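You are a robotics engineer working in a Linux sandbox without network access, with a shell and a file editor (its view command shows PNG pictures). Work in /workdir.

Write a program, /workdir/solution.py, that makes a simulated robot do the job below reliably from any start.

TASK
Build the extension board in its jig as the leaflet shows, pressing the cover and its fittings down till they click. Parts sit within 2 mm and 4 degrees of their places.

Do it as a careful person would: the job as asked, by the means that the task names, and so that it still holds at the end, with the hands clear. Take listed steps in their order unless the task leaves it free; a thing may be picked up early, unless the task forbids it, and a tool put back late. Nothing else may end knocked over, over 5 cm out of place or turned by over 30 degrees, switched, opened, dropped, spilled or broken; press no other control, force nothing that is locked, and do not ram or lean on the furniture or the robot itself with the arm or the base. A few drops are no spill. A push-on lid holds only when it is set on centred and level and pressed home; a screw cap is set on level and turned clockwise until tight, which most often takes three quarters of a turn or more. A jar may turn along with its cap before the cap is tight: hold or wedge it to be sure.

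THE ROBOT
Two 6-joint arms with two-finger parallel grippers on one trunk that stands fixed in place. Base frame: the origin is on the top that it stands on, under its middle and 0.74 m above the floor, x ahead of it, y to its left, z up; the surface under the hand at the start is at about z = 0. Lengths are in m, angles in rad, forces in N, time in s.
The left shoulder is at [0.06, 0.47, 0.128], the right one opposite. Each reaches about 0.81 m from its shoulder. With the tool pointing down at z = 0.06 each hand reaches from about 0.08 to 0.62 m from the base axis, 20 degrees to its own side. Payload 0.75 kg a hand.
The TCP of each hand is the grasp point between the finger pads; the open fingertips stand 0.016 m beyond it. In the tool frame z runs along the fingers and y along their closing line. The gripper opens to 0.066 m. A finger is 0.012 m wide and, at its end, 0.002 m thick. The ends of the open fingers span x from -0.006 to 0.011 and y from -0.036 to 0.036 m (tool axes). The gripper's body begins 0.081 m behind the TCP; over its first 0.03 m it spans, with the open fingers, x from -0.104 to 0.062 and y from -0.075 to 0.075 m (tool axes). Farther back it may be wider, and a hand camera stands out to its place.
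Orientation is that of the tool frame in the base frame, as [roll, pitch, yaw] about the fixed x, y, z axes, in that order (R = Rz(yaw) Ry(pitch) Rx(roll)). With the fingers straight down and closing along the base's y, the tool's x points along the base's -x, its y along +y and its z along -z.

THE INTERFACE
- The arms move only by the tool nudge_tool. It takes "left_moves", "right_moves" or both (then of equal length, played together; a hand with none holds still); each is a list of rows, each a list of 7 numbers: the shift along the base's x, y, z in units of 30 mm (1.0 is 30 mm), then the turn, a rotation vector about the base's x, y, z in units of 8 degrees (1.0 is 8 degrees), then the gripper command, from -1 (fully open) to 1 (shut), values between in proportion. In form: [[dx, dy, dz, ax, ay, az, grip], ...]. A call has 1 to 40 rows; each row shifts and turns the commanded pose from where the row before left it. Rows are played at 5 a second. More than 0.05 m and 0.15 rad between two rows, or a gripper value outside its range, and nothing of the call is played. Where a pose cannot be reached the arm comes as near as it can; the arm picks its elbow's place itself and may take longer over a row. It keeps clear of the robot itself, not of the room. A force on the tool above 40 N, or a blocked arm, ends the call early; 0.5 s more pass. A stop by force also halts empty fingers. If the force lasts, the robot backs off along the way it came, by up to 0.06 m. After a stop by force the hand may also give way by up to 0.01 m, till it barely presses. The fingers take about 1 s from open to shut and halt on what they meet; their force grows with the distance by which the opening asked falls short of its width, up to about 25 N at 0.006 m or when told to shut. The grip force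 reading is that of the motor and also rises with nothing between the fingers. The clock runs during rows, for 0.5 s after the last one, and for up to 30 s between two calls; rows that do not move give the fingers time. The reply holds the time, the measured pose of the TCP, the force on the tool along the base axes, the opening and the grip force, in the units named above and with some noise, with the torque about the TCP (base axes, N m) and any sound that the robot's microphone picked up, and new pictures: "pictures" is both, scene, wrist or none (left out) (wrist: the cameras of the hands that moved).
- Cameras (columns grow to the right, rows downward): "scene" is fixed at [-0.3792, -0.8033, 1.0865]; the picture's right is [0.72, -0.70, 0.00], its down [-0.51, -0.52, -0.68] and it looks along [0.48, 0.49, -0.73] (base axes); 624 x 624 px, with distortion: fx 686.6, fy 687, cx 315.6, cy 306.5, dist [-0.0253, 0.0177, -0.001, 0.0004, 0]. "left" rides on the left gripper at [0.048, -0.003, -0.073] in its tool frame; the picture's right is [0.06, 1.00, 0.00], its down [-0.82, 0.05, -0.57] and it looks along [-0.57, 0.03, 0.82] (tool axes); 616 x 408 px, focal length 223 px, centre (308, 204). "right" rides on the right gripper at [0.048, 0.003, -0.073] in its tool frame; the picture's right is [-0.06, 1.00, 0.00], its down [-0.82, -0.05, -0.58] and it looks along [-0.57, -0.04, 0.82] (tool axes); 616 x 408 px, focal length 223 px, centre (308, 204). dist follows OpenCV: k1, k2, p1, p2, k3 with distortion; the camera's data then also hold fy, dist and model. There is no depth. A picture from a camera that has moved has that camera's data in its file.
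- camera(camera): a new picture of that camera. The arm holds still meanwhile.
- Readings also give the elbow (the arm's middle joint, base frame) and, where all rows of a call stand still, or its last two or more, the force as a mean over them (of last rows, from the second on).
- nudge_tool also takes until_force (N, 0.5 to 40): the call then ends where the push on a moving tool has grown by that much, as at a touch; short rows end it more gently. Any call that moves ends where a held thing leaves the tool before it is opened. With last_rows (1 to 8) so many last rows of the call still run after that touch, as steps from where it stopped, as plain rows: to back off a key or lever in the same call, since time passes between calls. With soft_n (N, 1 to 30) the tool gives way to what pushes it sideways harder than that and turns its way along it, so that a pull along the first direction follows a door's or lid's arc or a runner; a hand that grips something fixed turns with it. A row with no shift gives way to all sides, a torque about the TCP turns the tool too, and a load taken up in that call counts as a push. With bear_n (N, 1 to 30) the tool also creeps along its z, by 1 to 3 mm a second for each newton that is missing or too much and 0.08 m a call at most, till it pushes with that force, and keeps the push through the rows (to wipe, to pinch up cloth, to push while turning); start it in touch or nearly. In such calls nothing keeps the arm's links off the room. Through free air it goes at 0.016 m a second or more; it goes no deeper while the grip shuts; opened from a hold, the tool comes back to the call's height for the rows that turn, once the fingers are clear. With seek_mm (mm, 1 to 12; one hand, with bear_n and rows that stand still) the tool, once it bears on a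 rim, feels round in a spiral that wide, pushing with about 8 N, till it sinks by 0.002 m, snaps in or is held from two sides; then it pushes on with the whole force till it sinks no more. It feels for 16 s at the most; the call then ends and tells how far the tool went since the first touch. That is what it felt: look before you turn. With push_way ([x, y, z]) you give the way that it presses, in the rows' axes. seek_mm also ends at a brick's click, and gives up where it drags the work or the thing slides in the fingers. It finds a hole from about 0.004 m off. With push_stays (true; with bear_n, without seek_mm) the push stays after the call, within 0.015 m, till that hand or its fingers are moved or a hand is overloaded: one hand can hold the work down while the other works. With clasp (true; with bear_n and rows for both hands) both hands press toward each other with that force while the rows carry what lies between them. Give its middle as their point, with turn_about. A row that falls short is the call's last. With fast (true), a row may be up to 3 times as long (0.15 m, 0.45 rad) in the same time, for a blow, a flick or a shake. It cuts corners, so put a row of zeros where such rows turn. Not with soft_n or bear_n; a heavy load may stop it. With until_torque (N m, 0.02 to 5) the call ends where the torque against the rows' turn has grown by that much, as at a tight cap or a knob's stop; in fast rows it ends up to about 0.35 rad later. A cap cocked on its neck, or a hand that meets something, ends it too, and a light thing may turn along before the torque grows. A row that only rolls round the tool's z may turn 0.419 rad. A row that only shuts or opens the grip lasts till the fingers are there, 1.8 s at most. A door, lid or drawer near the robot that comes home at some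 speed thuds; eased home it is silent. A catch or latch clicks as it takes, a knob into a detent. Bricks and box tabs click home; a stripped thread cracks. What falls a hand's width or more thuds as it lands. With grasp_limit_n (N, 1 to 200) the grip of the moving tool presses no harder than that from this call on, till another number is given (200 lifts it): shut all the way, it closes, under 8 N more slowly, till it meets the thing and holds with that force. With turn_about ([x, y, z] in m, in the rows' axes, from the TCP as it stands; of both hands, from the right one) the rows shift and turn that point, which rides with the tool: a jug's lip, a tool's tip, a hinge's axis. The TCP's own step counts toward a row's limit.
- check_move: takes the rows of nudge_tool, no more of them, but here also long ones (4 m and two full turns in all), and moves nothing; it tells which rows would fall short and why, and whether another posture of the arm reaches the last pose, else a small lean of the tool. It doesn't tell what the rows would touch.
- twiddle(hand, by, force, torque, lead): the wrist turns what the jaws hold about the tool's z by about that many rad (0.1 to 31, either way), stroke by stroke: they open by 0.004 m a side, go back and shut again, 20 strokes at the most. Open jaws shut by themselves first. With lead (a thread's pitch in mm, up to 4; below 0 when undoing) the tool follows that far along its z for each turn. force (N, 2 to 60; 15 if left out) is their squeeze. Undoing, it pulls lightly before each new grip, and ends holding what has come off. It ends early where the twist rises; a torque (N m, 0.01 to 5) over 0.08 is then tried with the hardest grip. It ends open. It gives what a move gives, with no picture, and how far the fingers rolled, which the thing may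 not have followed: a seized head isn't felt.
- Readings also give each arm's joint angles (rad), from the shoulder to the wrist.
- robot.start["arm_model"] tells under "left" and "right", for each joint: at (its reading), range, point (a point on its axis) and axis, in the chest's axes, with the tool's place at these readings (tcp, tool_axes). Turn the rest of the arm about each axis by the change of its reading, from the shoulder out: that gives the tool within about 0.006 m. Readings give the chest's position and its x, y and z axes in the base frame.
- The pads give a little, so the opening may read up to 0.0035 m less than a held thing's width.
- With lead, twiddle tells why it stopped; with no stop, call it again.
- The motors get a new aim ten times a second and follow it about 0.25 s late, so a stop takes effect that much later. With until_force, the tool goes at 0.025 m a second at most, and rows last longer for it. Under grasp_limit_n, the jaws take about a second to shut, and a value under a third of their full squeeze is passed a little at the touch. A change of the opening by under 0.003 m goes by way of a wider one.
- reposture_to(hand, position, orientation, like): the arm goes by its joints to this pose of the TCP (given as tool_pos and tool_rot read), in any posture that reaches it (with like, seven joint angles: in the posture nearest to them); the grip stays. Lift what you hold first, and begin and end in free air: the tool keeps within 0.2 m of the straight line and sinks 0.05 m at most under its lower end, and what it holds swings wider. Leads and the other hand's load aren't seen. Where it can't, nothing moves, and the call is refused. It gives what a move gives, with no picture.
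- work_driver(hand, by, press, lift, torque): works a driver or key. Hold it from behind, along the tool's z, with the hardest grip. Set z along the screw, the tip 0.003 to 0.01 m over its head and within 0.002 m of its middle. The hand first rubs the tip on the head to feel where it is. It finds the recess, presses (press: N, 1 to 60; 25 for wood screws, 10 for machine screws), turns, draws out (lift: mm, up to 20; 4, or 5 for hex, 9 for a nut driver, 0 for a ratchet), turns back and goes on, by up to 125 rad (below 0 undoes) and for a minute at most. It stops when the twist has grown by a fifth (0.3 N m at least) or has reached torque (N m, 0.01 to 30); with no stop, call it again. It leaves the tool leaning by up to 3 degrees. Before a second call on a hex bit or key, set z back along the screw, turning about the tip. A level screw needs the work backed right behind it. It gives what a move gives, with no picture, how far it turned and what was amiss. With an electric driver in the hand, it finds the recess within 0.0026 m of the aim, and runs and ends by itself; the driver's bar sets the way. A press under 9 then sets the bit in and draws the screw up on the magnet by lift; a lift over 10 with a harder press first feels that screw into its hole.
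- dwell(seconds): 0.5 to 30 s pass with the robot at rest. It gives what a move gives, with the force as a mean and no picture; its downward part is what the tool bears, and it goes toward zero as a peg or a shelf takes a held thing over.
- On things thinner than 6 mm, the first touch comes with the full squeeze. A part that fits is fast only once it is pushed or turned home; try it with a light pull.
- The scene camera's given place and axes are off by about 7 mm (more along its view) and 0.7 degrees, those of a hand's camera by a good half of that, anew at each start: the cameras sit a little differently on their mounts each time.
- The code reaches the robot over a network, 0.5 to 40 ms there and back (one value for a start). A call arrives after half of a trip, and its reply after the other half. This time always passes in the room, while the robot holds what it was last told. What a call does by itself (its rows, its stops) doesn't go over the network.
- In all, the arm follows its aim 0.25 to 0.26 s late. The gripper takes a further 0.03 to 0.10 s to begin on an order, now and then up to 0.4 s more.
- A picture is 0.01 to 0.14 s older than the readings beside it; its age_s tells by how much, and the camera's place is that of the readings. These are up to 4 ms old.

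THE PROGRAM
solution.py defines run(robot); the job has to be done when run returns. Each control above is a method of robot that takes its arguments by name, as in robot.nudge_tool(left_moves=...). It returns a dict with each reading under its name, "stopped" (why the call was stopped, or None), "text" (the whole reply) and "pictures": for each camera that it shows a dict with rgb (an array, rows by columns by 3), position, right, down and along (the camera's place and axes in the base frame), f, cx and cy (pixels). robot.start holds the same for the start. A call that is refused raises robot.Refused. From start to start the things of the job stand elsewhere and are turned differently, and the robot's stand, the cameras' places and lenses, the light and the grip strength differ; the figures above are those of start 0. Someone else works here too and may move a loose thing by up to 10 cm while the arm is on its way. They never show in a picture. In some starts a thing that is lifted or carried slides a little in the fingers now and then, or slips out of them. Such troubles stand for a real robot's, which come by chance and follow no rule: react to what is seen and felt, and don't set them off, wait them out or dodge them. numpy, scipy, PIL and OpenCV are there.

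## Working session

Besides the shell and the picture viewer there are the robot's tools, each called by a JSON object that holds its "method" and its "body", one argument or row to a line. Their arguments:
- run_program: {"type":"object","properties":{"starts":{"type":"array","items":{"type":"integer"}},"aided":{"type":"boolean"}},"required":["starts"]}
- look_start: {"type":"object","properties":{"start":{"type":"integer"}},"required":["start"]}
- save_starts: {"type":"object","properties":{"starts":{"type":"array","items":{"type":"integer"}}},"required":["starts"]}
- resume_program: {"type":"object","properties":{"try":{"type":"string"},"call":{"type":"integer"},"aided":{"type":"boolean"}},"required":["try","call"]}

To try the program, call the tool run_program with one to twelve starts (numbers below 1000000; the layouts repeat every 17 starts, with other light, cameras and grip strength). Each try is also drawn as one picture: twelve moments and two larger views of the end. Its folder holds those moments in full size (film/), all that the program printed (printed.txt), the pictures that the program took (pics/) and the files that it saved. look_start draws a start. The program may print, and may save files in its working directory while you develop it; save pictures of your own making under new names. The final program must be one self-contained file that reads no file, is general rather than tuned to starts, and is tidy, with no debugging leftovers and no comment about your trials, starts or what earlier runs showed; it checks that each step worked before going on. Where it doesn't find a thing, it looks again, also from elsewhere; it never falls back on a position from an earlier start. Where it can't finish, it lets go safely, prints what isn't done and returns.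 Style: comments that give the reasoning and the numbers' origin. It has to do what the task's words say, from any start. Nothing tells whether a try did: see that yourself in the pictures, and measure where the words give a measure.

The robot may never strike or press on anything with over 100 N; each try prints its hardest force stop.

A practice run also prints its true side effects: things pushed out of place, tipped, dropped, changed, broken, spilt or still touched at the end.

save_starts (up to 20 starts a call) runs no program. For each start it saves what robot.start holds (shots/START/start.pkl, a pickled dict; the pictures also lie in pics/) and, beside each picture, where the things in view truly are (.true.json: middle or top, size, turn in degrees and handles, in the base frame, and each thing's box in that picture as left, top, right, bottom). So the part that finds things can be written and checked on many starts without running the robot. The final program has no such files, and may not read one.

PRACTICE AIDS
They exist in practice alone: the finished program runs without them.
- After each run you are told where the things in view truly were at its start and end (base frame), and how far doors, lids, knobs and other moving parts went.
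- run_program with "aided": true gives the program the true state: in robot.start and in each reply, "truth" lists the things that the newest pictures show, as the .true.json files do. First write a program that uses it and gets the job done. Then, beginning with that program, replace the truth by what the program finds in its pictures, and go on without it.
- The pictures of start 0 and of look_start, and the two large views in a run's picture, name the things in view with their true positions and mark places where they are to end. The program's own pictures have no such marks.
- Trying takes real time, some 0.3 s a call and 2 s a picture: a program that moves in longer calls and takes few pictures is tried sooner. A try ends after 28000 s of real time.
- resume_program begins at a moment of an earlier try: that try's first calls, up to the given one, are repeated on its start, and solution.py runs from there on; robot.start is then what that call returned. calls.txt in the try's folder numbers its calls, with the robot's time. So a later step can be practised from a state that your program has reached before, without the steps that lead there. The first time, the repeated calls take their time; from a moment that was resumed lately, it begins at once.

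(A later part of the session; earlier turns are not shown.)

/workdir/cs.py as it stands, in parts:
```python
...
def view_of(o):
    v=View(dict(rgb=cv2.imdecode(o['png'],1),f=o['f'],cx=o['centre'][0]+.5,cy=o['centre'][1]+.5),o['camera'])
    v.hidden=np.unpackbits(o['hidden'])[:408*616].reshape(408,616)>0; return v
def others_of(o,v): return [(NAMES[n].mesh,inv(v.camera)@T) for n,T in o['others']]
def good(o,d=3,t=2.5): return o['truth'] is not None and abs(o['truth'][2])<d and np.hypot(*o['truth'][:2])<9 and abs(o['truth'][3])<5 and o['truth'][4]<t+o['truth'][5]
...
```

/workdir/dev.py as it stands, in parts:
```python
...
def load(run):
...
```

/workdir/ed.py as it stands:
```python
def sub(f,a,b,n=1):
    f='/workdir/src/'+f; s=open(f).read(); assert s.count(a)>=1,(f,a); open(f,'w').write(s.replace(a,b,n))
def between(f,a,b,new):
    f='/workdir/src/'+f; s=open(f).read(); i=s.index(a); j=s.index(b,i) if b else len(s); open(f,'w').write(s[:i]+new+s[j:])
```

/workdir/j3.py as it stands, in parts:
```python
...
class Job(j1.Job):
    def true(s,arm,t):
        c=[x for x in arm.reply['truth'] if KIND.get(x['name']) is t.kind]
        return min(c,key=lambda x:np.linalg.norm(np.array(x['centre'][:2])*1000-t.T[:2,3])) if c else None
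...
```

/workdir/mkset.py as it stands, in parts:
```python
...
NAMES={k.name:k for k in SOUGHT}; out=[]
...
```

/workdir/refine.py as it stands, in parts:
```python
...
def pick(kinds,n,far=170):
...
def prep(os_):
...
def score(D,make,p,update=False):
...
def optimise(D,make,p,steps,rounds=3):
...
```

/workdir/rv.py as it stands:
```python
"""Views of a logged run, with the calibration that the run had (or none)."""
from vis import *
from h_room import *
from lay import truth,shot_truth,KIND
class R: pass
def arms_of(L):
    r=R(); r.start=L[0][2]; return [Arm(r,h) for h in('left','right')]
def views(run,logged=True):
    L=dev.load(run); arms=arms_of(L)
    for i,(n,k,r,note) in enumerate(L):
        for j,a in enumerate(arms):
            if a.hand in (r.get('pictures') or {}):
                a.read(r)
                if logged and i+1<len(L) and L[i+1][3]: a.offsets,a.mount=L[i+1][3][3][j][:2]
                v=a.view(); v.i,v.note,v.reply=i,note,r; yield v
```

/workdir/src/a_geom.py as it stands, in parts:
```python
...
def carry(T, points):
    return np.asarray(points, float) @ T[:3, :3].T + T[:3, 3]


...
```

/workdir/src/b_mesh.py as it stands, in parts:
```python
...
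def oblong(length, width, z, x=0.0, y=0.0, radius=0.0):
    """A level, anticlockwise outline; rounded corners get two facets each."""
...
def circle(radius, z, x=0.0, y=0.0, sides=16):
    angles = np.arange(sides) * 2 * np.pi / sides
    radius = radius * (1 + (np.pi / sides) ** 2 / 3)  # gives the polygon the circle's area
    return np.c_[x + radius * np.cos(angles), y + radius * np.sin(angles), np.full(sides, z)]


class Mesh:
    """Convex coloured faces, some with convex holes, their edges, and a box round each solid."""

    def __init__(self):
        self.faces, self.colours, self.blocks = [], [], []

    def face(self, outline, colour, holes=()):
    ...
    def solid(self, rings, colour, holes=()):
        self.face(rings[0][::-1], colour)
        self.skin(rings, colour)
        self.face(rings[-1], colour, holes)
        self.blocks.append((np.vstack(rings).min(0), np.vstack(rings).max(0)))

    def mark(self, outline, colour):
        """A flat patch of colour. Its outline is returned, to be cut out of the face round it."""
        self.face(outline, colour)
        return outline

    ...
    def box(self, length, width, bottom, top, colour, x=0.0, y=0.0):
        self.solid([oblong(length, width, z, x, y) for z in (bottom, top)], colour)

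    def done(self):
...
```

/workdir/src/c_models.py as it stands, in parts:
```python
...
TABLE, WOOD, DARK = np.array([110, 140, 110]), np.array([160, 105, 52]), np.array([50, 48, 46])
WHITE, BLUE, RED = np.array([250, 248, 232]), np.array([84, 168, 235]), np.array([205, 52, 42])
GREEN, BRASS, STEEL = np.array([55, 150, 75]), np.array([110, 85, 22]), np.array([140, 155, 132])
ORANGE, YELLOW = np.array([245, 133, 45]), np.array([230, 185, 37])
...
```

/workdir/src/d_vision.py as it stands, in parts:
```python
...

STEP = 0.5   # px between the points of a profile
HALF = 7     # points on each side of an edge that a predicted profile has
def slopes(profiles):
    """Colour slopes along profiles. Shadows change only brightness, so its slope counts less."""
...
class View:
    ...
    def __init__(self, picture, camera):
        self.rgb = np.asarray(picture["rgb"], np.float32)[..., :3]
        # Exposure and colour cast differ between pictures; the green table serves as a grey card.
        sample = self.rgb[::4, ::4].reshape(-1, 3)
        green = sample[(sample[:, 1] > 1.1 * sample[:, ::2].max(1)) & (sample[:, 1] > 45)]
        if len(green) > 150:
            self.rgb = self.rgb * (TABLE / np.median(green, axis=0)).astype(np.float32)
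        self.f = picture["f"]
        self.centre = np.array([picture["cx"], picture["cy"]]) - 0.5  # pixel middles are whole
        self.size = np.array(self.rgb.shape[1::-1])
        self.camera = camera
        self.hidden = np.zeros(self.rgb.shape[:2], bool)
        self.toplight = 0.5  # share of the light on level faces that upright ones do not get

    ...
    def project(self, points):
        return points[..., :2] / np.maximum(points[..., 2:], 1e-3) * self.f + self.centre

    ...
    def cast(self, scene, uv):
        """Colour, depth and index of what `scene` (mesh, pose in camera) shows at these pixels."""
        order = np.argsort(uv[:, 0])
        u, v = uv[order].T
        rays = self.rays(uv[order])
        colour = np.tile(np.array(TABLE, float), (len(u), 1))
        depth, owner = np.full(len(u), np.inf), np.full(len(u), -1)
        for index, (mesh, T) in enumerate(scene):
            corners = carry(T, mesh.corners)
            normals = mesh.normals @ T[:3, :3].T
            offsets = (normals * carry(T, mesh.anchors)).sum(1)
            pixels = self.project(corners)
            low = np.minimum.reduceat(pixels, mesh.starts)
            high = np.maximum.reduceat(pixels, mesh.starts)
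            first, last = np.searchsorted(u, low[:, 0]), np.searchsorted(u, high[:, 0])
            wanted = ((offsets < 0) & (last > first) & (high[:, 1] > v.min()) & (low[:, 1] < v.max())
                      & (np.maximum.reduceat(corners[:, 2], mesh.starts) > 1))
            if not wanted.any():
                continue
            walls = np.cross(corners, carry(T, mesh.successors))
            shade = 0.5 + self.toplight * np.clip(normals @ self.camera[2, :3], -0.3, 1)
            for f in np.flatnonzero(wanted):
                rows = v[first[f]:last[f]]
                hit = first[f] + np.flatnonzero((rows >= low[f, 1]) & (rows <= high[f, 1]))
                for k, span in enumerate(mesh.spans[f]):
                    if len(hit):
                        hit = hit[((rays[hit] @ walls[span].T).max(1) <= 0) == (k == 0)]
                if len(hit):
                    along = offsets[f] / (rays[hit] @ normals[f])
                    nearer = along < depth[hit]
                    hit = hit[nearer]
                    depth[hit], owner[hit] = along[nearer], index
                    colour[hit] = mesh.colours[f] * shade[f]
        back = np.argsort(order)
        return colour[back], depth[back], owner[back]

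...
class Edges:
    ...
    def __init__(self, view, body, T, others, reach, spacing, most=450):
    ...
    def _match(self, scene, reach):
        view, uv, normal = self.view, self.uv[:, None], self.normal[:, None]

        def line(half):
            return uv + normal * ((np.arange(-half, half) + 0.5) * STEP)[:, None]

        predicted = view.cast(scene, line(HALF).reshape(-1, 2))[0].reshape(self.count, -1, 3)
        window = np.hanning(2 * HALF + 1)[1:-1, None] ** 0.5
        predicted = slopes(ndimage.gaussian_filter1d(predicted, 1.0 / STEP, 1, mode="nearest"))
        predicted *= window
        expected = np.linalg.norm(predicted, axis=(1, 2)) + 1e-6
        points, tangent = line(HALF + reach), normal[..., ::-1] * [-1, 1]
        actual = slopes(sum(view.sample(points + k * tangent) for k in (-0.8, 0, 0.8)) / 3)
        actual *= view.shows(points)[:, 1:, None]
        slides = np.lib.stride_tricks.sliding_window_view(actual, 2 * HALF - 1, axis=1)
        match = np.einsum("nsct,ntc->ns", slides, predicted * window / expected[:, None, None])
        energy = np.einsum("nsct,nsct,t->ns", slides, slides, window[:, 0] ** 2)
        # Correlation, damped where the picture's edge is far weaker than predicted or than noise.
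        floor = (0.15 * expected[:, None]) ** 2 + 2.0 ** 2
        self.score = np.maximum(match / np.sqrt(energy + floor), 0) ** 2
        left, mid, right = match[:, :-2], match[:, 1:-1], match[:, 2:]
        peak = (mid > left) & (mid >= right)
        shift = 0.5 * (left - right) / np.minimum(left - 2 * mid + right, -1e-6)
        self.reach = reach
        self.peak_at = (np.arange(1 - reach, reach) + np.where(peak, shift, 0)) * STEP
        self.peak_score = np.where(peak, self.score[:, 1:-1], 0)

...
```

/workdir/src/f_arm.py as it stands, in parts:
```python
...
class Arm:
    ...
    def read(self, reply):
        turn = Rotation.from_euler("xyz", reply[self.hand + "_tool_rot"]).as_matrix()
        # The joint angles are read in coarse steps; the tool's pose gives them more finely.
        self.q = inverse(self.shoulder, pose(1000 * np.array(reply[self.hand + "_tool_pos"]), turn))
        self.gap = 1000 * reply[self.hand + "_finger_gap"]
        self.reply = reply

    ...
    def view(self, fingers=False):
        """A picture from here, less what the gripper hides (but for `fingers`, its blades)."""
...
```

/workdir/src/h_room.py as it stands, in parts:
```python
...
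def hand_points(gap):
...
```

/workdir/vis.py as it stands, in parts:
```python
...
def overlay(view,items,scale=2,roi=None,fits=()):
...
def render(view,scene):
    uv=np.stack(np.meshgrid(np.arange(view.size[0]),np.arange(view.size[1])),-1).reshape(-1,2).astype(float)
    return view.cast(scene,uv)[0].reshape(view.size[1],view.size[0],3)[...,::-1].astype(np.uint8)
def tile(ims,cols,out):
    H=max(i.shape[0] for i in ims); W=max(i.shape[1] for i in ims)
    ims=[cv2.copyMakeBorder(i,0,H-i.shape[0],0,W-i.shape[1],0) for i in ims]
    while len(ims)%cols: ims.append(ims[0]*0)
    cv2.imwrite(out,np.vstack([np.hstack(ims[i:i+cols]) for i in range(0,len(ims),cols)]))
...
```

View /workdir/v/a.png

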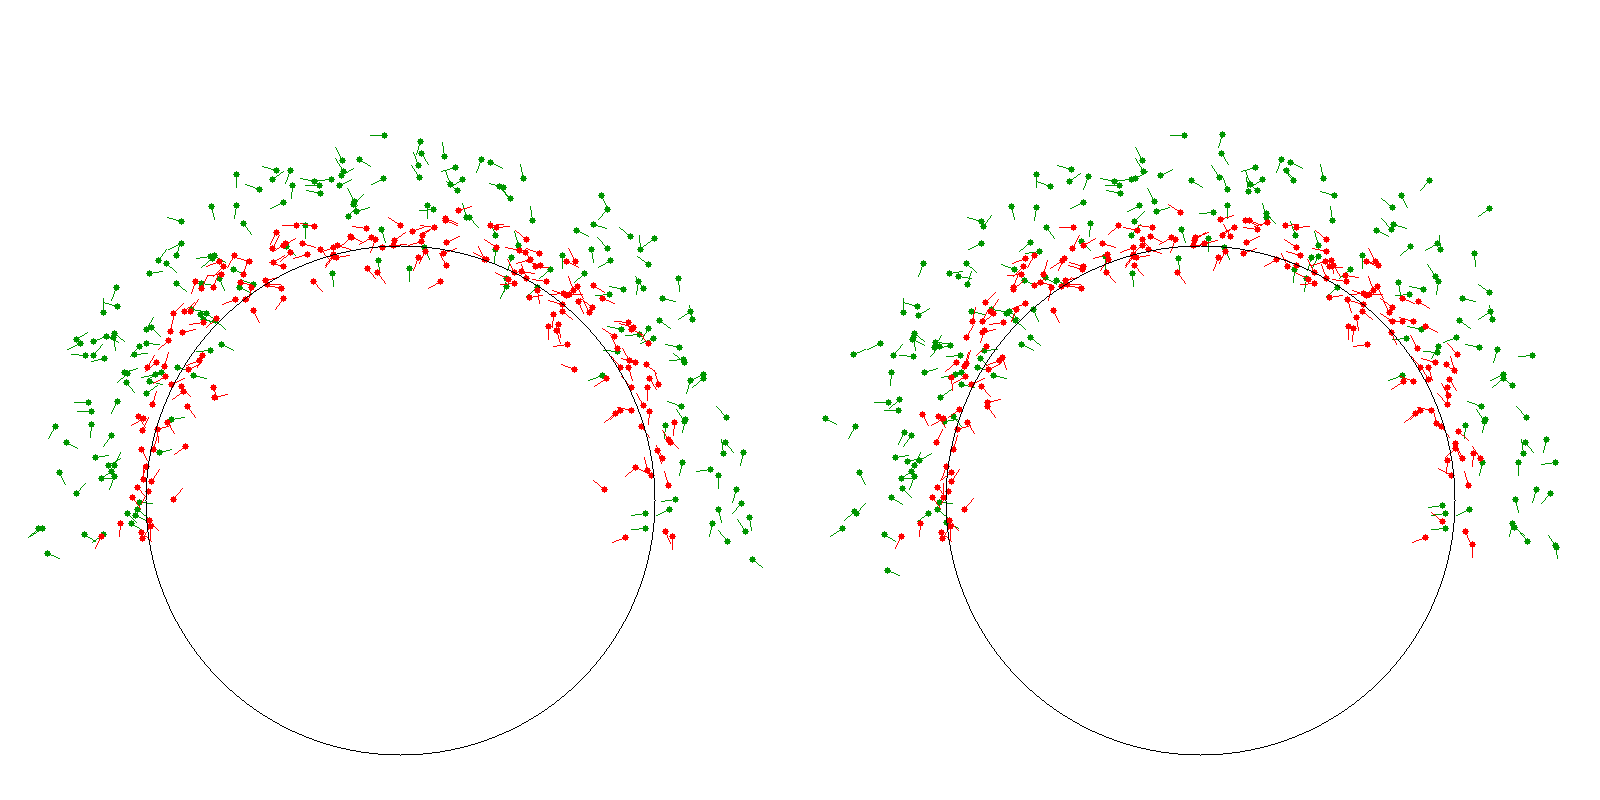

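```bash
cd /workdir && export OMP_NUM_THREADS=1 OPENBLAS_NUM_THREADS=1; cat > y1.py <<'E'
from rv import *
import pickle
D=[d for d in pickle.load(open('cm2.pkl','rb')) if not d[3]]
for gap in (20,66):
  for cx in (60,50,40):
    R=[]
    for T,g,s,_ in D:
        P=carry(T,hand_points(gap)); P=P[P[:,2]<180]; R.append((np.hypot(P[:,0]-cx,P[:,1]+470).min(),s))
    R=np.array(R); top=np.sort(R[R[:,1]>0,0])[-8:]; print(gap,cx,top.round(),(R[R[:,1]==0,0]<top[-3]).sum())
E
python y1.py
```

```text
20 60 [95. 95. 95. 95. 96. 98. 99. 99.] 80
20 50 [102. 103. 103. 104. 104. 104. 105. 106.] 78
20 40 [111. 111. 111. 111. 111. 113. 113. 114.] 84
66 60 [95. 95. 95. 95. 96. 98. 99. 99.] 80
66 50 [102. 103. 103. 104. 104. 104. 105. 105.] 78
66 40 [111. 111. 111. 111. 111. 113. 113. 114.] 84
```

```bash
cd /workdir && export OMP_NUM_THREADS=1 OPENBLAS_NUM_THREADS=1; cat mkset.py refine.py r_small.py cs.py; grep -h "plan fuse\|fit fuse\|reject fuse" runs/022_start17/trace.txt runs/022_start21/trace.txt runs/022_start23/trace.txt | cut -c1-70 | tail -30
```

```text
"""collect close views of each kind from the logged runs"""
import sys,glob,pickle; from rv import *
NAMES={k.name:k for k in SOUGHT}; out=[]
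for run in sorted(glob.glob('runs/0[12]*')):
    run=run[5:]
    if int(run[:3])<int(sys.argv[1]): continue
    try: L=dev.load(run)
    except Exception as e: print(run,e); continue
    n=0
    try:
      for v in views(run):
        if not v.note or v.i+1>=len(L): continue
        kind,phase=v.note[:2]; nxt=L[v.i+1][3]
        if kind not in NAMES or phase not in('hover','close','descend','lift','carry','near','verify'): continue
        k=NAMES[kind]; tip=carry(v.arm.tool,FINGERTIP)
        c=[(np.linalg.norm(carry(T,k.grip_at)[:2]-tip[:2]),j) for j,(nm,T,s) in enumerate(nxt[2]) if nm==kind]
        if not c or min(c)[0]>(30 if k.radius<100 else 90): continue
        j=min(c)[1]; T=nxt[2][j][1]
        class Th: pass
        th=Th(); th.kind=k; th.T=T; tr=dev.truth_of(th,v.reply)
        out.append(dict(run=run,i=v.i,kind=kind,phase=phase,png=v.reply['pictures'][v.arm.hand]['png'],f=v.f,centre=v.centre,camera=v.camera,hidden=np.packbits(v.hidden),T=T,truth=tr,tool=v.arm.tool,gap=v.arm.gap,
             others=[(nm,TT) for jj,(nm,TT,s) in enumerate(nxt[2]) if jj!=j and nm!='leaflet'])); n+=1
    except Exception as e: print(run,'err',repr(e))
pickle.dump(out,open('closeset.pkl','wb'))
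import collections; print(collections.Counter((o['kind']) for o in out))
import sys,time; from cs import *
S=pickle.load(open('sideset.pkl','rb'))
def pick(kinds,n,far=170):
    c=[o for o in SET+S if o['kind'] in kinds and good(o) and o['phase'] in('seen','hover','close','descend','lift') and np.linalg.norm(carry(inv(o['T']),o['camera'][:3,3])-NAMES[o['kind']].grip_at)<far]
    seen=set(); c=[o for o in c if (o['run'],o['i'],o['kind'],tuple(o['T'][:2,3].round())) not in seen and not seen.add((o['run'],o['i'],o['kind'],tuple(o['T'][:2,3].round())))]
    # spread over runs
    by={}
    for o in c: by.setdefault((o['run'],o['kind'],o['phase']),[]).append(o)
    r=np.random.default_rng(0); out=[]
    for l in by.values(): r.shuffle(l)
    k=0
    while len(out)<n and any(len(l)>k for l in by.values()):
        out+=[l[k] for l in by.values() if len(l)>k]; k+=1
    r.shuffle(out); return out[:n]
def prep(os_):
    D=[]
    for o in os_:
        v=view_of(o); T=o['T'].copy()
        if o['phase'] in('lift','descend'): T[2,3]+=np.clip(o['truth'][2],-3,3)*0
        k=NAMES[o['kind']]; G=adjoint(pose(k.grip_at))
        doubt=G@spread((2,2,.7),(.4,.4,2 if k.turns<5 else .3))@G.T
        f=fit_body(v,k.body,inv(v.camera)@T,doubt,others_of(o,v))
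        if f.count>20: D.append([v,o,inv(v.camera)@T,doubt,others_of(o,v),f.T,f.quality])
    return D
def score(D,make,p,update=False):
    q=[]; meshes={}
    for d in D:
        v,o,exp,doubt,oth,T,_=d
        if o['kind'] not in meshes: meshes[o['kind']]=make(p,o['kind'])
        e=Edges(v,[(meshes[o['kind']],np.eye(4))],T,oth,3,2.0,300)
        if e.count<8: q.append(0); continue
        f=settle(e,T,exp,np.linalg.inv(doubt),(1.2,.8,.5,.5)); q.append(f.quality)
        if update: d[5],d[6]=f.T,f.quality
    return np.mean(q)
def optimise(D,make,p,steps,rounds=3):
    best=score(D,make,p,True); best=score(D,make,p,True); print('start',round(best,3),len(D),flush=True)
    for r in range(rounds):
        for k,s in steps.items():
            s=s*(1,.6,.4,.3)[r]
            for sign in(1,-1):
                moved=False
                for _ in range(4):
                    q=score(D,make,{**p,k:p[k]+sign*s})
                    if q>best+3e-4: p={**p,k:p[k]+sign*s}; best=q; moved=True
                    else: break
                if moved: break
        best=score(D,make,p,True); print(r,round(best,3),{k:round(v,2) for k,v in p.items()},flush=True)
    return p
from refine import *
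def terminal(p,kind):
    m=Mesh(); 
    if p['sh']>0.05:
        m.solid([oblong(p['a'],p['b'],z) for z in(0,p['h'])],ORANGE)
        for x in(-p['x'],p['x']):
            for y in(-p['y'],0,p['y']): m.solid([circle(p['r'],z,x,y,10) for z in(p['h'],p['h']+p['sh'])],p['c']*BRASS)
    return m.done()
D=prep(pick(('terminal block',),24,220)); print(np.mean([d[6] for d in D]))
optimise(D,terminal,dict(a=18,b=32,h=18.5,sh=.6,x=4.5,y=10,r=3,c=1.45),dict(r=.2,x=.2,y=.3,h=.5,sh=.3,a=.3,b=.3,c=.2),2)
def switch(p,kind):
    m=Mesh(); m.box(14,22,0,11,DARK); m.box(p['a'],p['b'],11,p['h'],DARK*p['d'])
    r=oblong(p['ra'],p['rb'],p['rh'],0,p['ry']); r[:,2]+=p['t']*np.sign(r[:,1]); m.solid([oblong(p['ra'],p['rb'],p['h'],0,p['ry0']),r],RED); return m.done()
D=prep(pick(('switch',),24,220)); print(np.mean([d[6] for d in D]))
import pickle; from rv import *
NAMES={k.name:k for k in SOUGHT}
SET=pickle.load(open('closeset.pkl','rb'))
def view_of(o):
    v=View(dict(rgb=cv2.imdecode(o['png'],1),f=o['f'],cx=o['centre'][0]+.5,cy=o['centre'][1]+.5),o['camera'])
    v.hidden=np.unpackbits(o['hidden'])[:408*616].reshape(408,616)>0; return v
def others_of(o,v): return [(NAMES[n].mesh,inv(v.camera)@T) for n,T in o['others']]
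def good(o,d=3,t=2.5): return o['truth'] is not None and abs(o['truth'][2])<d and np.hypot(*o['truth'][:2])<9 and abs(o['truth'][3])<5 and o['truth'][4]<t+o['truth'][5]
def crop(v,mesh,T,scale,items=None,pad=8,most=None):
    uv=v.project(carry(T,mesh.corners)); lo=np.maximum(uv.min(0)-pad,0); hi=np.minimum(uv.max(0)+pad,v.size)
    return overlay(v,items or [],scale,[lo[0],lo[1],hi[0],hi[1]])
8 reject fuse holder 0 0.50 0.16 39 0.97 [131.6 12.7 0.0]
8 reject fuse holder 0 0.40 0.21 43 1.38 [107.0 14.3 0.0]
10 reject fuse holder 0 0.43 0.16 48 1.13 [308.2 -313.6 12.0]
12 reject fuse holder 0 0.81 0.17 32 0.97 [657.3 -563.8 0.0]
12 reject fuse holder 0 0.46 0.24 20 1.09 [318.3 -334.9 12.0]
13 reject fuse holder 0 0.33 0.34 30 1.86 [72.6 -25.2 0.0]
14 reject fuse holder 0 0.81 0.24 50 1.69 [655.4 -553.9 0.0]
16 fit fuse holder 0 0.46 0.60 18 11.02 [393.3 246.8 0.0]
16 reject fuse holder 0 0.78 0.26 35 1.56 [653.9 605.5 0.0]
19 fit fuse holder 0 0.53 0.69 19 14.03 [385.5 235.4 0.0]
19 reject fuse holder 0 0.31 0.40 38 2.46 [74.5 1.1 0.0]
21 reject fuse holder 0 0.76 0.16 41 1.05 [651.0 602.5 0.0]
25 fit fuse holder 0 0.79 0.70 29 17.82 [392.6 241.4 0.0]
26 fit fuse holder 0 0.87 0.64 50 22.35 [392.8 237.1 0.0]
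49 reject fuse holder 0 0.29 0.11 49 0.77 [533.5 -211.2 0.0]
189 reject fuse holder 0 0.30 0.11 41 0.70 [537.7 -213.0 0.0]
189 reject fuse holder 0 0.29 0.12 43 0.77 [495.2 -208.2 0.0]
192 reject fuse holder 0 0.29 0.08 38 0.48 [554.9 -222.0 0.0]
192 reject fuse holder 0 0.28 0.11 38 0.69 [525.0 -218.1 0.0]
222 reject fuse holder 0 0.33 0.09 51 0.62 [258.4 -499.1 0.0]
222 reject fuse holder 0 0.31 0.18 51 1.27 [238.9 -483.5 0.0]
222 reject fuse holder 0 0.28 0.03 82 0.25 [163.2 -438.2 0.0]
223 reject fuse holder 0 0.50 0.03 126 0.33 [166.2 -441.6 0.0]
223 reject fuse holder 0 0.34 0.09 67 0.74 [239.5 -484.5 0.0]
275 fit fuse holder 0 0.93 0.57 54 26.55 [391.7 236.3 0.0]
328 plan fuse holder left 0.62 26 [392.3 236.0 0.0] [-0.0 4.0 -24.5 0.
329 fit fuse holder 0 0.85 0.59 46 30.53 [391.5 236.0 0.0]
329 plan fuse holder left -0.38 26 [391.5 235.6 0.0] [-0.0 4.0 -24.5 0
330 fit fuse holder 0 0.96 0.59 70 35.45 [391.5 235.7 0.0]
330 plan fuse holder left -0.38 26 [391.4 235.5 0.0] [-0.0 4.0 -24.5 0
```

```bash
cd /workdir && export OMP_NUM_THREADS=1 OPENBLAS_NUM_THREADS=1; rm -rf runs/023_start22/pics; python mkset.py 11 2>&1 | tail -2; cat > y2.py <<'E'
import sys; from cs import *
kind=sys.argv[1]; phases=sys.argv[2].split(','); n=int(sys.argv[3]); sc=float(sys.argv[4]); ims=[]; seen=set()
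for o in SET[::-1]:
    if o['kind']==kind and o['phase'] in phases and (o['run'],o['phase']) not in seen and len(ims)<2*n and good(o,4):
        seen.add((o['run'],o['phase'])); v=view_of(o); T=inv(v.camera)@o['T']; m=NAMES[kind].mesh
        c=v.project(carry(T,(m.low+m.high)/2)); h=int(sys.argv[5]); roi=[int(c[0]-h),int(c[1]-h),int(c[0]+h),int(c[1]+h)]
        im=overlay(v,[],sc,roi); cv2.putText(im,o['run'][-2:]+' %d'%o['i'],(3,14),0,.5,(0,255,255),1); ims.append(im)
        r=cv2.resize(np.clip(255*(render(v,[(m,T)]+others_of(o,v))/255)**.8,0,255).astype(np.uint8),None,fx=sc,fy=sc,interpolation=cv2.INTER_CUBIC); x0,y0,x1,y1=[int(a*sc) for a in roi]; ims.append(r[y0:y1,x0:x1])
tile(ims,6,'v/a.png')
E
python y2.py 'fuse holder' hover,close,lift 12 4.5 27
```

```text
023_start22 [Errno 2] No such file or directory: '/workdir/runs/023_start22/log.pkl'
Counter({'socket': 242, 'green strip': 217, 'shell': 112, 'red strip': 98, 'black strip': 57, 'switch': 52, 'terminal block': 47, 'cover': 45, 'fuse holder': 43, 'pilot lens': 33})
```

View /workdir/v/a.png

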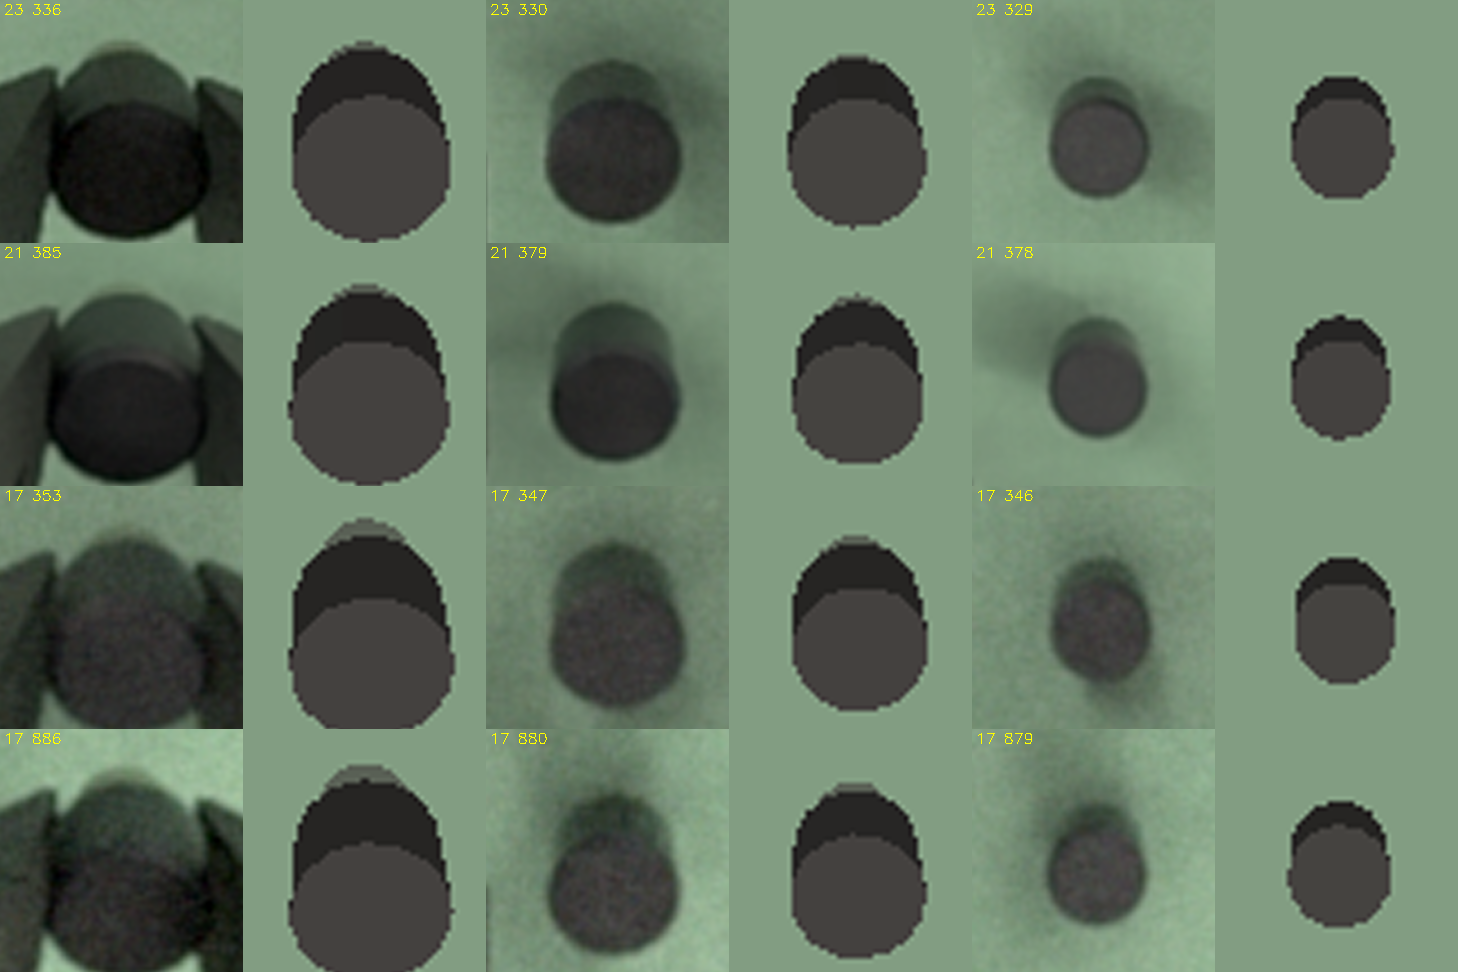

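```bash
cd /workdir && export OMP_NUM_THREADS=1 OPENBLAS_NUM_THREADS=1; python y2.py 'switch' hover,close,lift 9 2.7 45; cp v/a.png v/b.png; python y2.py 'pilot lens' hover,close,lift 6 4.5 27; cp v/a.png v/c.png;  python y2.py 'socket' close,lift 6 1.52 80; python -c "
import cv2,numpy as np
I=[cv2.imread('v/%s.png'%c) for c in 'bca']; w=min(i.shape[1] for i in I); cv2.imwrite('v/a.png',np.vstack([i[:,:w] for i in I]))"
```

```text
(no output)
```

View /workdir/v/a.png

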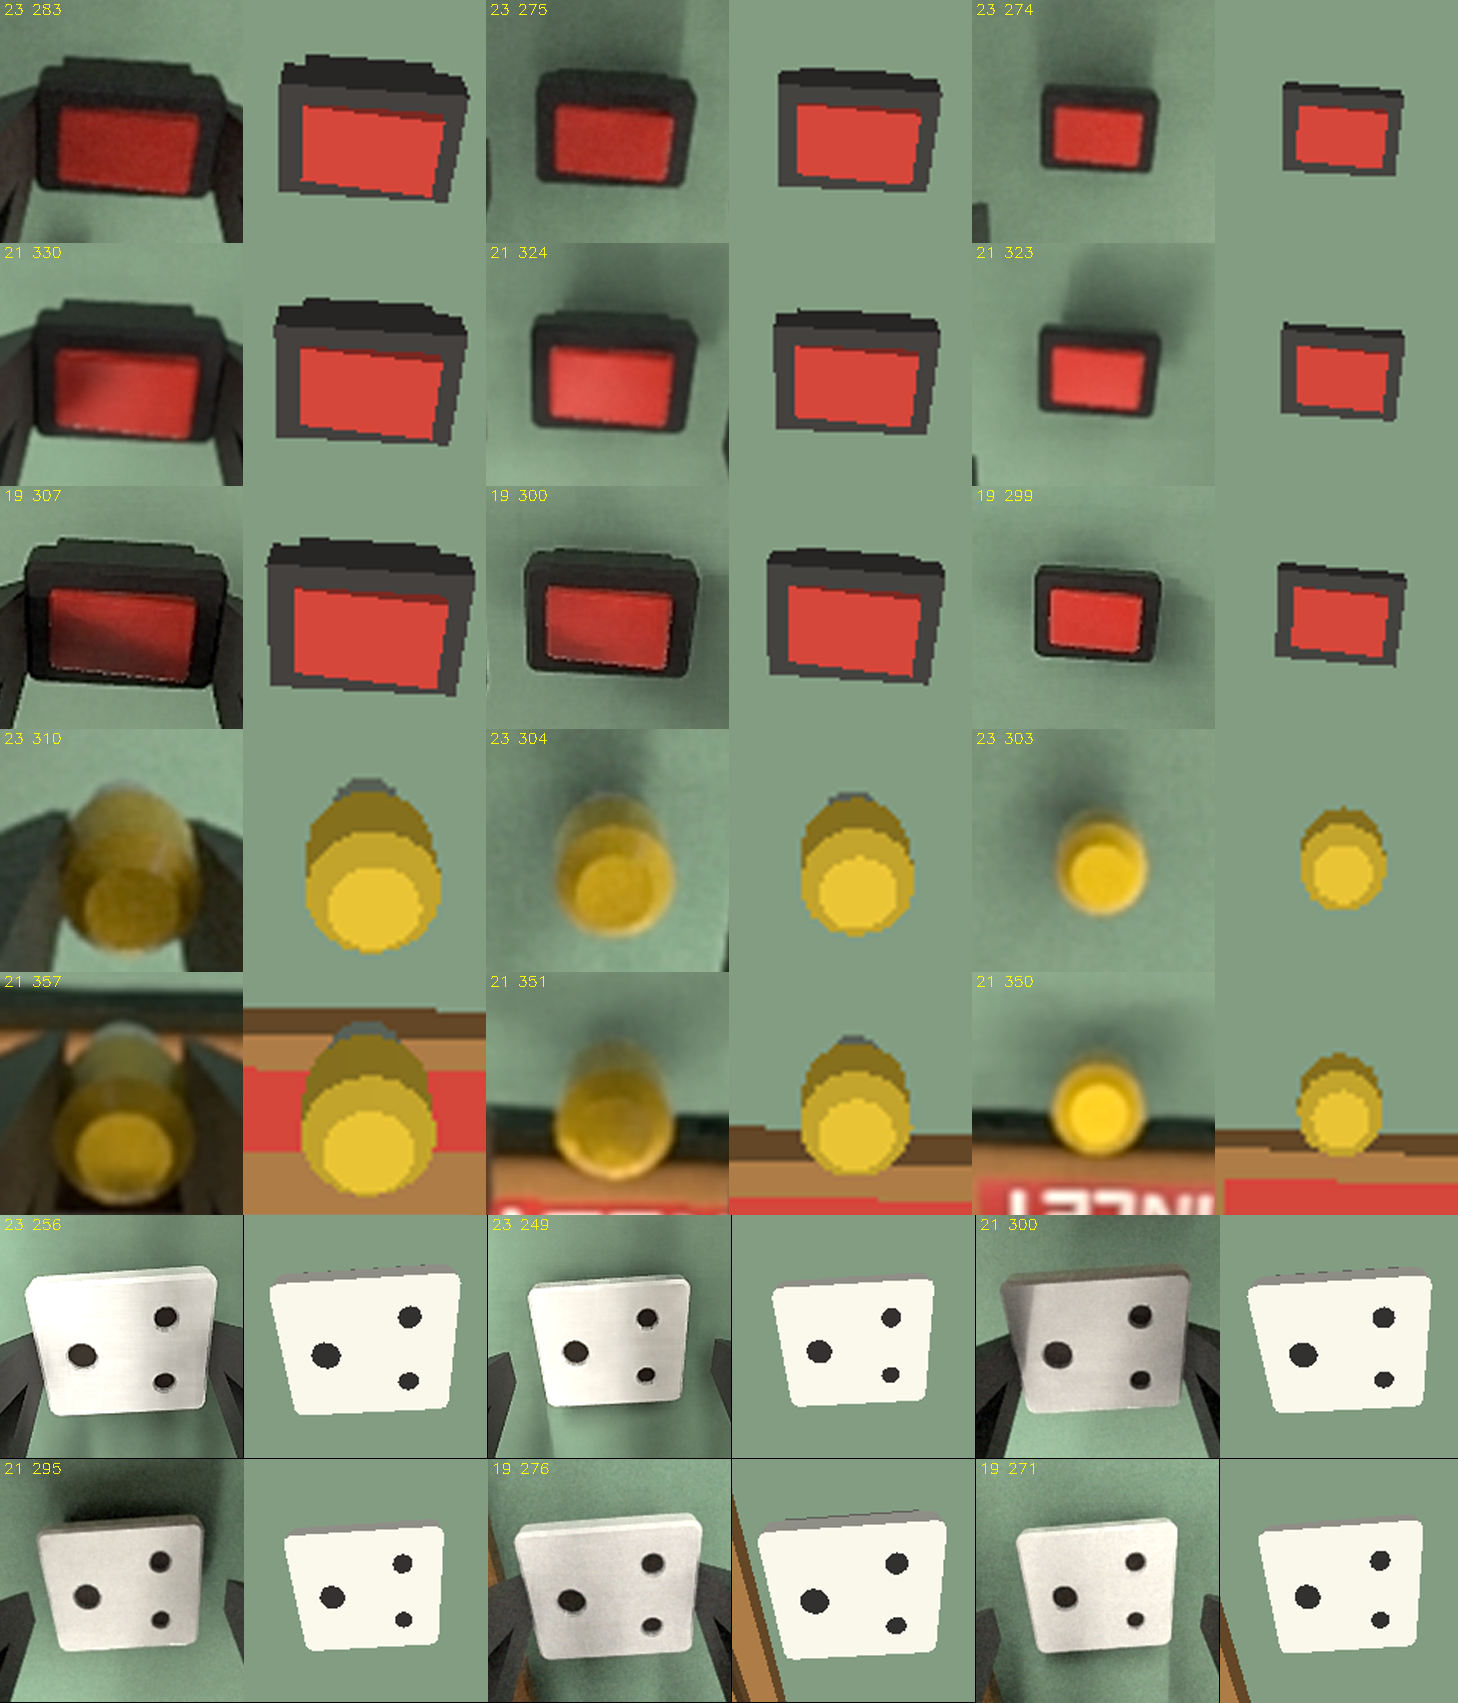

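```bash
cd /workdir && export OMP_NUM_THREADS=1 OPENBLAS_NUM_THREADS=1; cp -r src old/src5; cat > e1.py <<'E'
from ed import *
sub('d_vision.py','''        if len(green) > 150:
            self.rgb = self.rgb * (TABLE / np.median(green, axis=0)).astype(np.float32)
''','''        gain = np.float32(TABLE / np.median(green, axis=0) if len(green) > 150 else np.ones(3))
        self.rgb, self.ceiling = np.minimum(self.rgb, 250) * gain, 250 * gain  # what is brighter is burnt out
''')
sub('d_vision.py','''        depth, owner = np.full(len(u), np.inf), np.full(len(u), -1)
''','''        depth, owner, facing = np.full(len(u), np.inf), np.full(len(u), -1), np.zeros((len(u), 3))
''')
sub('d_vision.py','''                    colour[hit] = mesh.colours[f] * shade[f]
''','''                    colour[hit], facing[hit] = mesh.colours[f] * shade[f], normals[f]
        # Plastic mirrors the table at grazing angles (Schlick's formula; pixel values are roots of light).
        rays /= np.linalg.norm(rays, axis=1)[:, None]
        cosine = -(rays * facing).sum(1, keepdims=True)
        downward = (rays + 2 * cosine * facing) @ self.camera[2, :3, None] < 0
        gloss = (PAR['f0'] + PAR['f1'] * (1 - cosine) ** PAR['pw']) * downward
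        colour = np.sqrt(colour ** 2 * (1 - gloss) + gloss * TABLE ** 2)
''')
sub('d_vision.py','''        predicted = slopes(ndimage.gaussian_filter1d(predicted, 1.0 / STEP, 1, mode="nearest"))
''','''        predicted = slopes(np.minimum(ndimage.gaussian_filter1d(predicted, 1.0 / STEP, 1, mode="nearest"), view.ceiling*PAR['cl']))
''')
sub('d_vision.py','STEP = 0.5 ','PAR=dict(f0=.04,f1=.96,pw=5,cl=1,amb=.5,tint=0)\nSTEP = 0.5 ')
sub('d_vision.py','''            shade = 0.5 + self.toplight * np.clip(normals @ self.camera[2, :3], -0.3, 1)
''','''            up = np.clip(normals @ self.camera[2, :3], -0.3, 1)[:, None]
            shade = PAR['amb'] + (self.toplight + .5 - PAR['amb']) * up + PAR['tint'] * (1 - up) * np.array([-.5, 1, -.5])
''')
E
python e1.py; cat > r_gl.py <<'E'
from refine import *
import d_vision
P=d_vision.PAR; part=int(sys.argv[1])
G=[('fuse holder',),('switch',),('pilot lens',),('socket',),('terminal block',),('black strip',),('red strip','green strip'),('shell',),('cover',)]
DD=[prep(pick(g,14,220)) for g in G]
base=dict(P)
for ch in ([dict(f0=0,f1=0,cl=9),dict(f0=0,f1=0),{},dict(pw=3,f1=.5),dict(pw=3,f1=.9),dict(f0=.1)],[dict(f0=.08,f1=.4),dict(amb=.65),dict(amb=.4),dict(tint=.05),dict(amb=.65,tint=.05),dict(f0=.16,f1=.5)])[part]:
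    P.update(base); P.update(ch); q=[score(D,lambda p,k:NAMES[k].mesh,None) for D in DD]; print(np.round(q,3),round(np.mean(q),3),ch,flush=True)
E
python r_gl.py 0 > o0 & python r_gl.py 1 > o1; wait; cat o0 o1
```

```text
[0.6  0.45 0.38 0.62 0.61 0.35 0.32 0.52 0.44] 0.477 {'f0': 0, 'f1': 0, 'cl': 9}
[0.6  0.45 0.38 0.62 0.61 0.35 0.32 0.52 0.44] 0.477 {'f0': 0, 'f1': 0}
[0.67 0.45 0.37 0.67 0.6  0.33 0.25 0.52 0.44] 0.477 {}
[0.66 0.45 0.37 0.67 0.6  0.33 0.25 0.52 0.44] 0.476 {'pw': 3, 'f1': 0.5}
[0.64 0.42 0.36 0.67 0.59 0.31 0.24 0.52 0.42] 0.464 {'pw': 3, 'f1': 0.9}
[0.65 0.43 0.35 0.67 0.59 0.31 0.24 0.52 0.42] 0.466 {'f0': 0.1}
[0.7  0.47 0.37 0.66 0.6  0.34 0.25 0.52 0.44] 0.483 {'f0': 0.08, 'f1': 0.4}
[0.67 0.44 0.38 0.65 0.59 0.32 0.25 0.53 0.43] 0.473 {'amb': 0.65}
[0.67 0.45 0.36 0.62 0.59 0.33 0.25 0.52 0.44] 0.471 {'amb': 0.4}
[0.67 0.45 0.37 0.67 0.6  0.33 0.25 0.51 0.44] 0.476 {'tint': 0.05}
[0.67 0.44 0.37 0.66 0.59 0.32 0.25 0.5  0.43] 0.47 {'amb': 0.65, 'tint': 0.05}
[0.65 0.43 0.35 0.67 0.59 0.32 0.24 0.52 0.42] 0.465 {'f0': 0.16, 'f1': 0.5}
```

```bash
cd /workdir && export OMP_NUM_THREADS=1 OPENBLAS_NUM_THREADS=1; cp old/src5/d_vision.py src/; cat > e1.py <<'E'
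from ed import *
sub('d_vision.py','''        if len(green) > 150:
            self.rgb = self.rgb * (TABLE / np.median(green, axis=0)).astype(np.float32)
''','''        gain = np.float32(TABLE / np.median(green, axis=0) if len(green) > 150 else np.ones(3))
        self.rgb, self.ceiling = np.minimum(self.rgb, 250) * gain, 250 * gain  # what is brighter is burnt out
''')
sub('d_vision.py','''        predicted = slopes(ndimage.gaussian_filter1d(predicted, 1.0 / STEP, 1, mode="nearest"))
''','''        predicted = slopes(np.minimum(ndimage.gaussian_filter1d(predicted, 1 / STEP, 1, mode="nearest"), view.ceiling))
''')
sub('d_vision.py','''            shade = 0.5 + self.toplight * np.clip(normals @ self.camera[2, :3], -0.3, 1)
''','''            up = np.clip(normals @ self.camera[2, :3, None], -0.3, 1)
            shaded = np.hypot(mesh.colours * (0.5 + self.toplight * up), mesh.gloss * TABLE * np.clip(1 - 2 * up, 0, 1))
''')
sub('d_vision.py','mesh.colours[f] * shade[f]','shaded[f]')
sub('b_mesh.py','''    def __init__(self):
        self.faces, self.colours, self.blocks = [], [], []
''','''    def __init__(self, gloss=0.0):
        self.faces, self.colours, self.blocks = [], [], []
        self.gloss = gloss  # how brightly its upright faces mirror the table
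''')
E
python e1.py; cat > r_small.py <<'E'
from refine import *
part=sys.argv[1]
def switch(p,kind):
    m=Mesh(p['g']); m.box(p['sa'],p['sb'],0,11,DARK); m.solid([oblong(p['a'],p['b'],z,radius=p['r']) for z in(11,p['h'])],DARK*p['d'])
    r=oblong(p['ra'],p['rb'],p['rh'],0,p['ry']); r[:,2]+=p['t']*np.sign(r[:,1]); m.solid([oblong(p['ra'],p['rb'],p['h'],0,p['ry']),r],RED); return m.done()
def fuse(p,kind):
    m=Mesh(p['g']); m.solid([circle(p['s'],z) for z in(0,p['h0'])],STEEL*p['c']); m.solid([circle(p['r'],z) for z in(p['h0'],p['h'])],DARK*p['d']); return m.done()
def lens(p,kind):
    m=Mesh(p['g']); m.solid([circle(p['s'],z) for z in(0,p['h0'])],STEEL*p['c']); m.solid([circle(p['r'],z) for z in(p['h0'],p['h'])],YELLOW*p['d']); m.solid([circle(p['r2'],z) for z in(p['h'],p['h2'])],YELLOW*p['d2']); return m.done()
def socket(p,kind):
    m=Mesh(p['g']); holes=[m.mark(circle(r,p['h'],x,y,12),.7*DARK) for r,x,y in((p['r1'],0,p['y1']),(p['r2'],-p['x2'],p['y2']),(p['r2'],p['x2'],p['y2']))]
    m.box(34,38,0,11,p['c']*WHITE); m.solid([oblong(p['a'],p['b'],z,radius=p['r']) for z in(11,p['h'])],WHITE,holes); return m.done()
if part=='0':
    D=prep(pick(('switch',),30,220)); print(np.mean([d[6] for d in D]))
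    optimise(D,switch,dict(g=.3,sa=14,sb=22,a=19,b=28,r=2,h=18.8,d=1,ra=13,rb=20.7,rh=20.8,ry=0,t=1.2),dict(g=.08,a=.3,b=.3,r=.5,h=.4,ra=.3,rb=.3,rh=.4,t=.3,ry=.2,d=.2,sa=.4,sb=.4),3)
    D=prep(pick(('fuse holder',),30,220)); print(np.mean([d[6] for d in D]))
    optimise(D,fuse,dict(g=.35,s=4.8,h0=9,c=1,r=7,h=21.3,d=1),dict(g=.08,r=.15,h=.5,h0=.5,s=.3,c=.3,d=.15),3)
else:
    D=prep(pick(('pilot lens',),30,220)); print(np.mean([d[6] for d in D]))
    optimise(D,lens,dict(g=.35,s=3.8,h0=9,c=1,r=6,h=19,d=.9,r2=4,h2=20.7,d2=1),dict(g=.1,r=.15,h=.5,h0=.5,r2=.3,h2=.4,s=.3,c=.3,d=.1,d2=.1),3)
    D=prep(pick(('socket',),24,220)); print(np.mean([d[6] for d in D]))
    optimise(D,socket,dict(g=.35,h=19,r1=3.9,y1=11.2,r2=2.9,x2=9.5,y2=-11,c=.6,a=39.6,b=45.6,r=2.5),dict(g=.1,a=.25,b=.25,h=.4,r1=.15,y1=.15,r2=.15,x2=.15,y2=.15,c=.2,r=.4),2)
E
python r_small.py 0 > o0 & python r_small.py 1 > o1; wait; cat o0 o1
```

```text
0.4472756334293091
start 0.481 18
0 0.558 {'g': 0.3, 'sa': 14, 'sb': 22, 'a': 18.7, 'b': 28.6, 'r': 1.5, 'h': 18.4, 'd': 0.8, 'ra': 12.7, 'rb': 20.7, 'rh': 20.8, 'ry': -0.4, 't': 0.9}
1 0.629 {'g': 0.16, 'sa': 14, 'sb': 22, 'a': 18.88, 'b': 28.42, 'r': 1.2, 'h': 18.16, 'd': 0.44, 'ra': 12.34, 'rb': 20.52, 'rh': 20.8, 'ry': -0.4, 't': 0.9}
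2 0.638 {'g': 0.06, 'sa': 14, 'sb': 22, 'a': 18.76, 'b': 28.3, 'r': 1.2, 'h': 18.16, 'd': 0.44, 'ra': 12.22, 'rb': 20.28, 'rh': 20.8, 'ry': -0.4, 't': 1.02}
0.6067783812663216
start 0.748 26
0 0.818 {'g': 0.35, 's': 3.6, 'h0': 9, 'c': 1.6, 'r': 7, 'h': 20.8, 'd': 0.85}
1 0.82 {'g': 0.35, 's': 3.6, 'h0': 9, 'c': 1.6, 'r': 7, 'h': 20.5, 'd': 0.85}
2 0.823 {'g': 0.32, 's': 3.6, 'h0': 9, 'c': 1.6, 'r': 7, 'h': 20.5, 'd': 0.73}
0.40401481756696084
start 0.312 23
0 0.377 {'g': 0.05, 's': 3.2, 'h0': 9, 'c': 1.9, 'r': 6, 'h': 18.0, 'd': 1.0, 'r2': 4.3, 'h2': 20.7, 'd2': 1}
1 0.382 {'g': 0.05, 's': 3.2, 'h0': 9, 'c': 1.9, 'r': 6, 'h': 18.0, 'd': 0.94, 'r2': 4.3, 'h2': 20.7, 'd2': 1}
2 0.383 {'g': 0.05, 's': 3.44, 'h0': 9, 'c': 1.9, 'r': 6, 'h': 18.0, 'd': 0.94, 'r2': 4.18, 'h2': 20.7, 'd2': 1}
0.6185654446822418
start 0.627 24
0 0.664 {'g': 0.75, 'h': 18.2, 'r1': 3.9, 'y1': 11.2, 'r2': 2.9, 'x2': 9.5, 'y2': -11, 'c': 0.6, 'a': 39.6, 'b': 45.6, 'r': 2.5}
1 0.675 {'g': 0.87, 'h': 17.72, 'r1': 3.9, 'y1': 11.2, 'r2': 2.9, 'x2': 9.5, 'y2': -11, 'c': 0.6, 'a': 39.75, 'b': 45.75, 'r': 2.5}
```

```bash
cd /workdir && export OMP_NUM_THREADS=1 OPENBLAS_NUM_THREADS=1; python - <<'E'
import json,glob
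seen=set()
for f in glob.glob('shots/*/pics/000_scene.true.json')[:3]:
    for t in json.load(open(f))['things']:
        if t['name'] not in seen and any(k in t['name'] for k in('socket','switch','fuse','lens')): seen.add(t['name']); print(t['name'],t['size'],t['foot_top_z'])
E
cat >> r_small.py <<'E'
E
python - <<'E'
s=open('/workdir/r_small.py').read(); s=s[:s.index("if part=='0'")]
s+='''
def lens(p,kind):
    m=Mesh(p['g']); m.solid([circle(p['s'],z) for z in(0,p['h0'])],STEEL*p['c']); m.solid([circle(r,z) for r,z in((p['r'],p['h0']),(p['r'],p['h']),(p['r2'],p['h2']))],YELLOW*p['d'])
    m.done()
    if part=='1': m.sharp[:]=False
    return m
if part in'01':
    D=prep(pick(('pilot lens',),30,220)); print(np.mean([d[6] for d in D]))
    optimise(D,lens,dict(g=.2,s=3.6,h0=9,c=1.6,r=6,h=18,d=1,r2=4,h2=20.7),dict(g=.1,r=.15,h=.5,h0=.5,r2=.3,h2=.4,s=.3,d=.1),2)
if part=='0':
    D=prep(pick(('switch',),30,220)); print(np.mean([d[6] for d in D]))
    optimise(D,switch,dict(g=.28,sa=14,sb=22,a=18.8,b=28.3,r=1.2,h=18,d=1,ra=12.3,rb=20.4,rh=20.8,ry=-.4,t=1),dict(g=.04,a=.2,b=.2,ra=.2,rb=.2,rh=.4,t=.2,ry=.2),2)
'''
open('/workdir/r_small.py','w').write(s)
E
python r_small.py 0 > o0 & python r_small.py 1 > o1; wait; cat o0 o1
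```

```text
socket insert [0.04, 0.046, 0.019] [0.0, 0.019]
switch module [0.019, 0.028, 0.022] [0.0, 0.022]
pilot lens [0.012, 0.012, 0.02] [0.0, 0.021]
fuse holder [0.014, 0.014, 0.021] [0.0, 0.021]
0.40401481756696084
start 0.443 23
0 0.457 {'g': 0.4, 's': 3.6, 'h0': 9, 'c': 1.6, 'r': 5.85, 'h': 18, 'd': 0.9, 'r2': 4, 'h2': 21.1}
1 0.455 {'g': 0.4, 's': 3.6, 'h0': 9, 'c': 1.6, 'r': 5.85, 'h': 18, 'd': 0.9, 'r2': 4, 'h2': 21.1}
0.4472756334293091
start 0.532 18
0 0.544 {'g': 0.24, 'sa': 14, 'sb': 22, 'a': 18.8, 'b': 27.9, 'r': 1.2, 'h': 18, 'd': 1, 'ra': 12.3, 'rb': 20.4, 'rh': 20.8, 'ry': -0.4, 't': 1}
1 0.541 {'g': 0.24, 'sa': 14, 'sb': 22, 'a': 18.8, 'b': 27.9, 'r': 1.2, 'h': 18, 'd': 1, 'ra': 12.3, 'rb': 20.4, 'rh': 20.8, 'ry': -0.4, 't': 1}
0.40401481756696084
start 0.525 23
0 0.549 {'g': 0.4, 's': 3.6, 'h0': 9, 'c': 1.6, 'r': 5.85, 'h': 18, 'd': 0.9, 'r2': 3.4, 'h2': 20.7}
1 0.554 {'g': 0.46, 's': 3.6, 'h0': 8.7, 'c': 1.6, 'r': 5.85, 'h': 18, 'd': 0.9, 'r2': 3.04, 'h2': 20.94}
```

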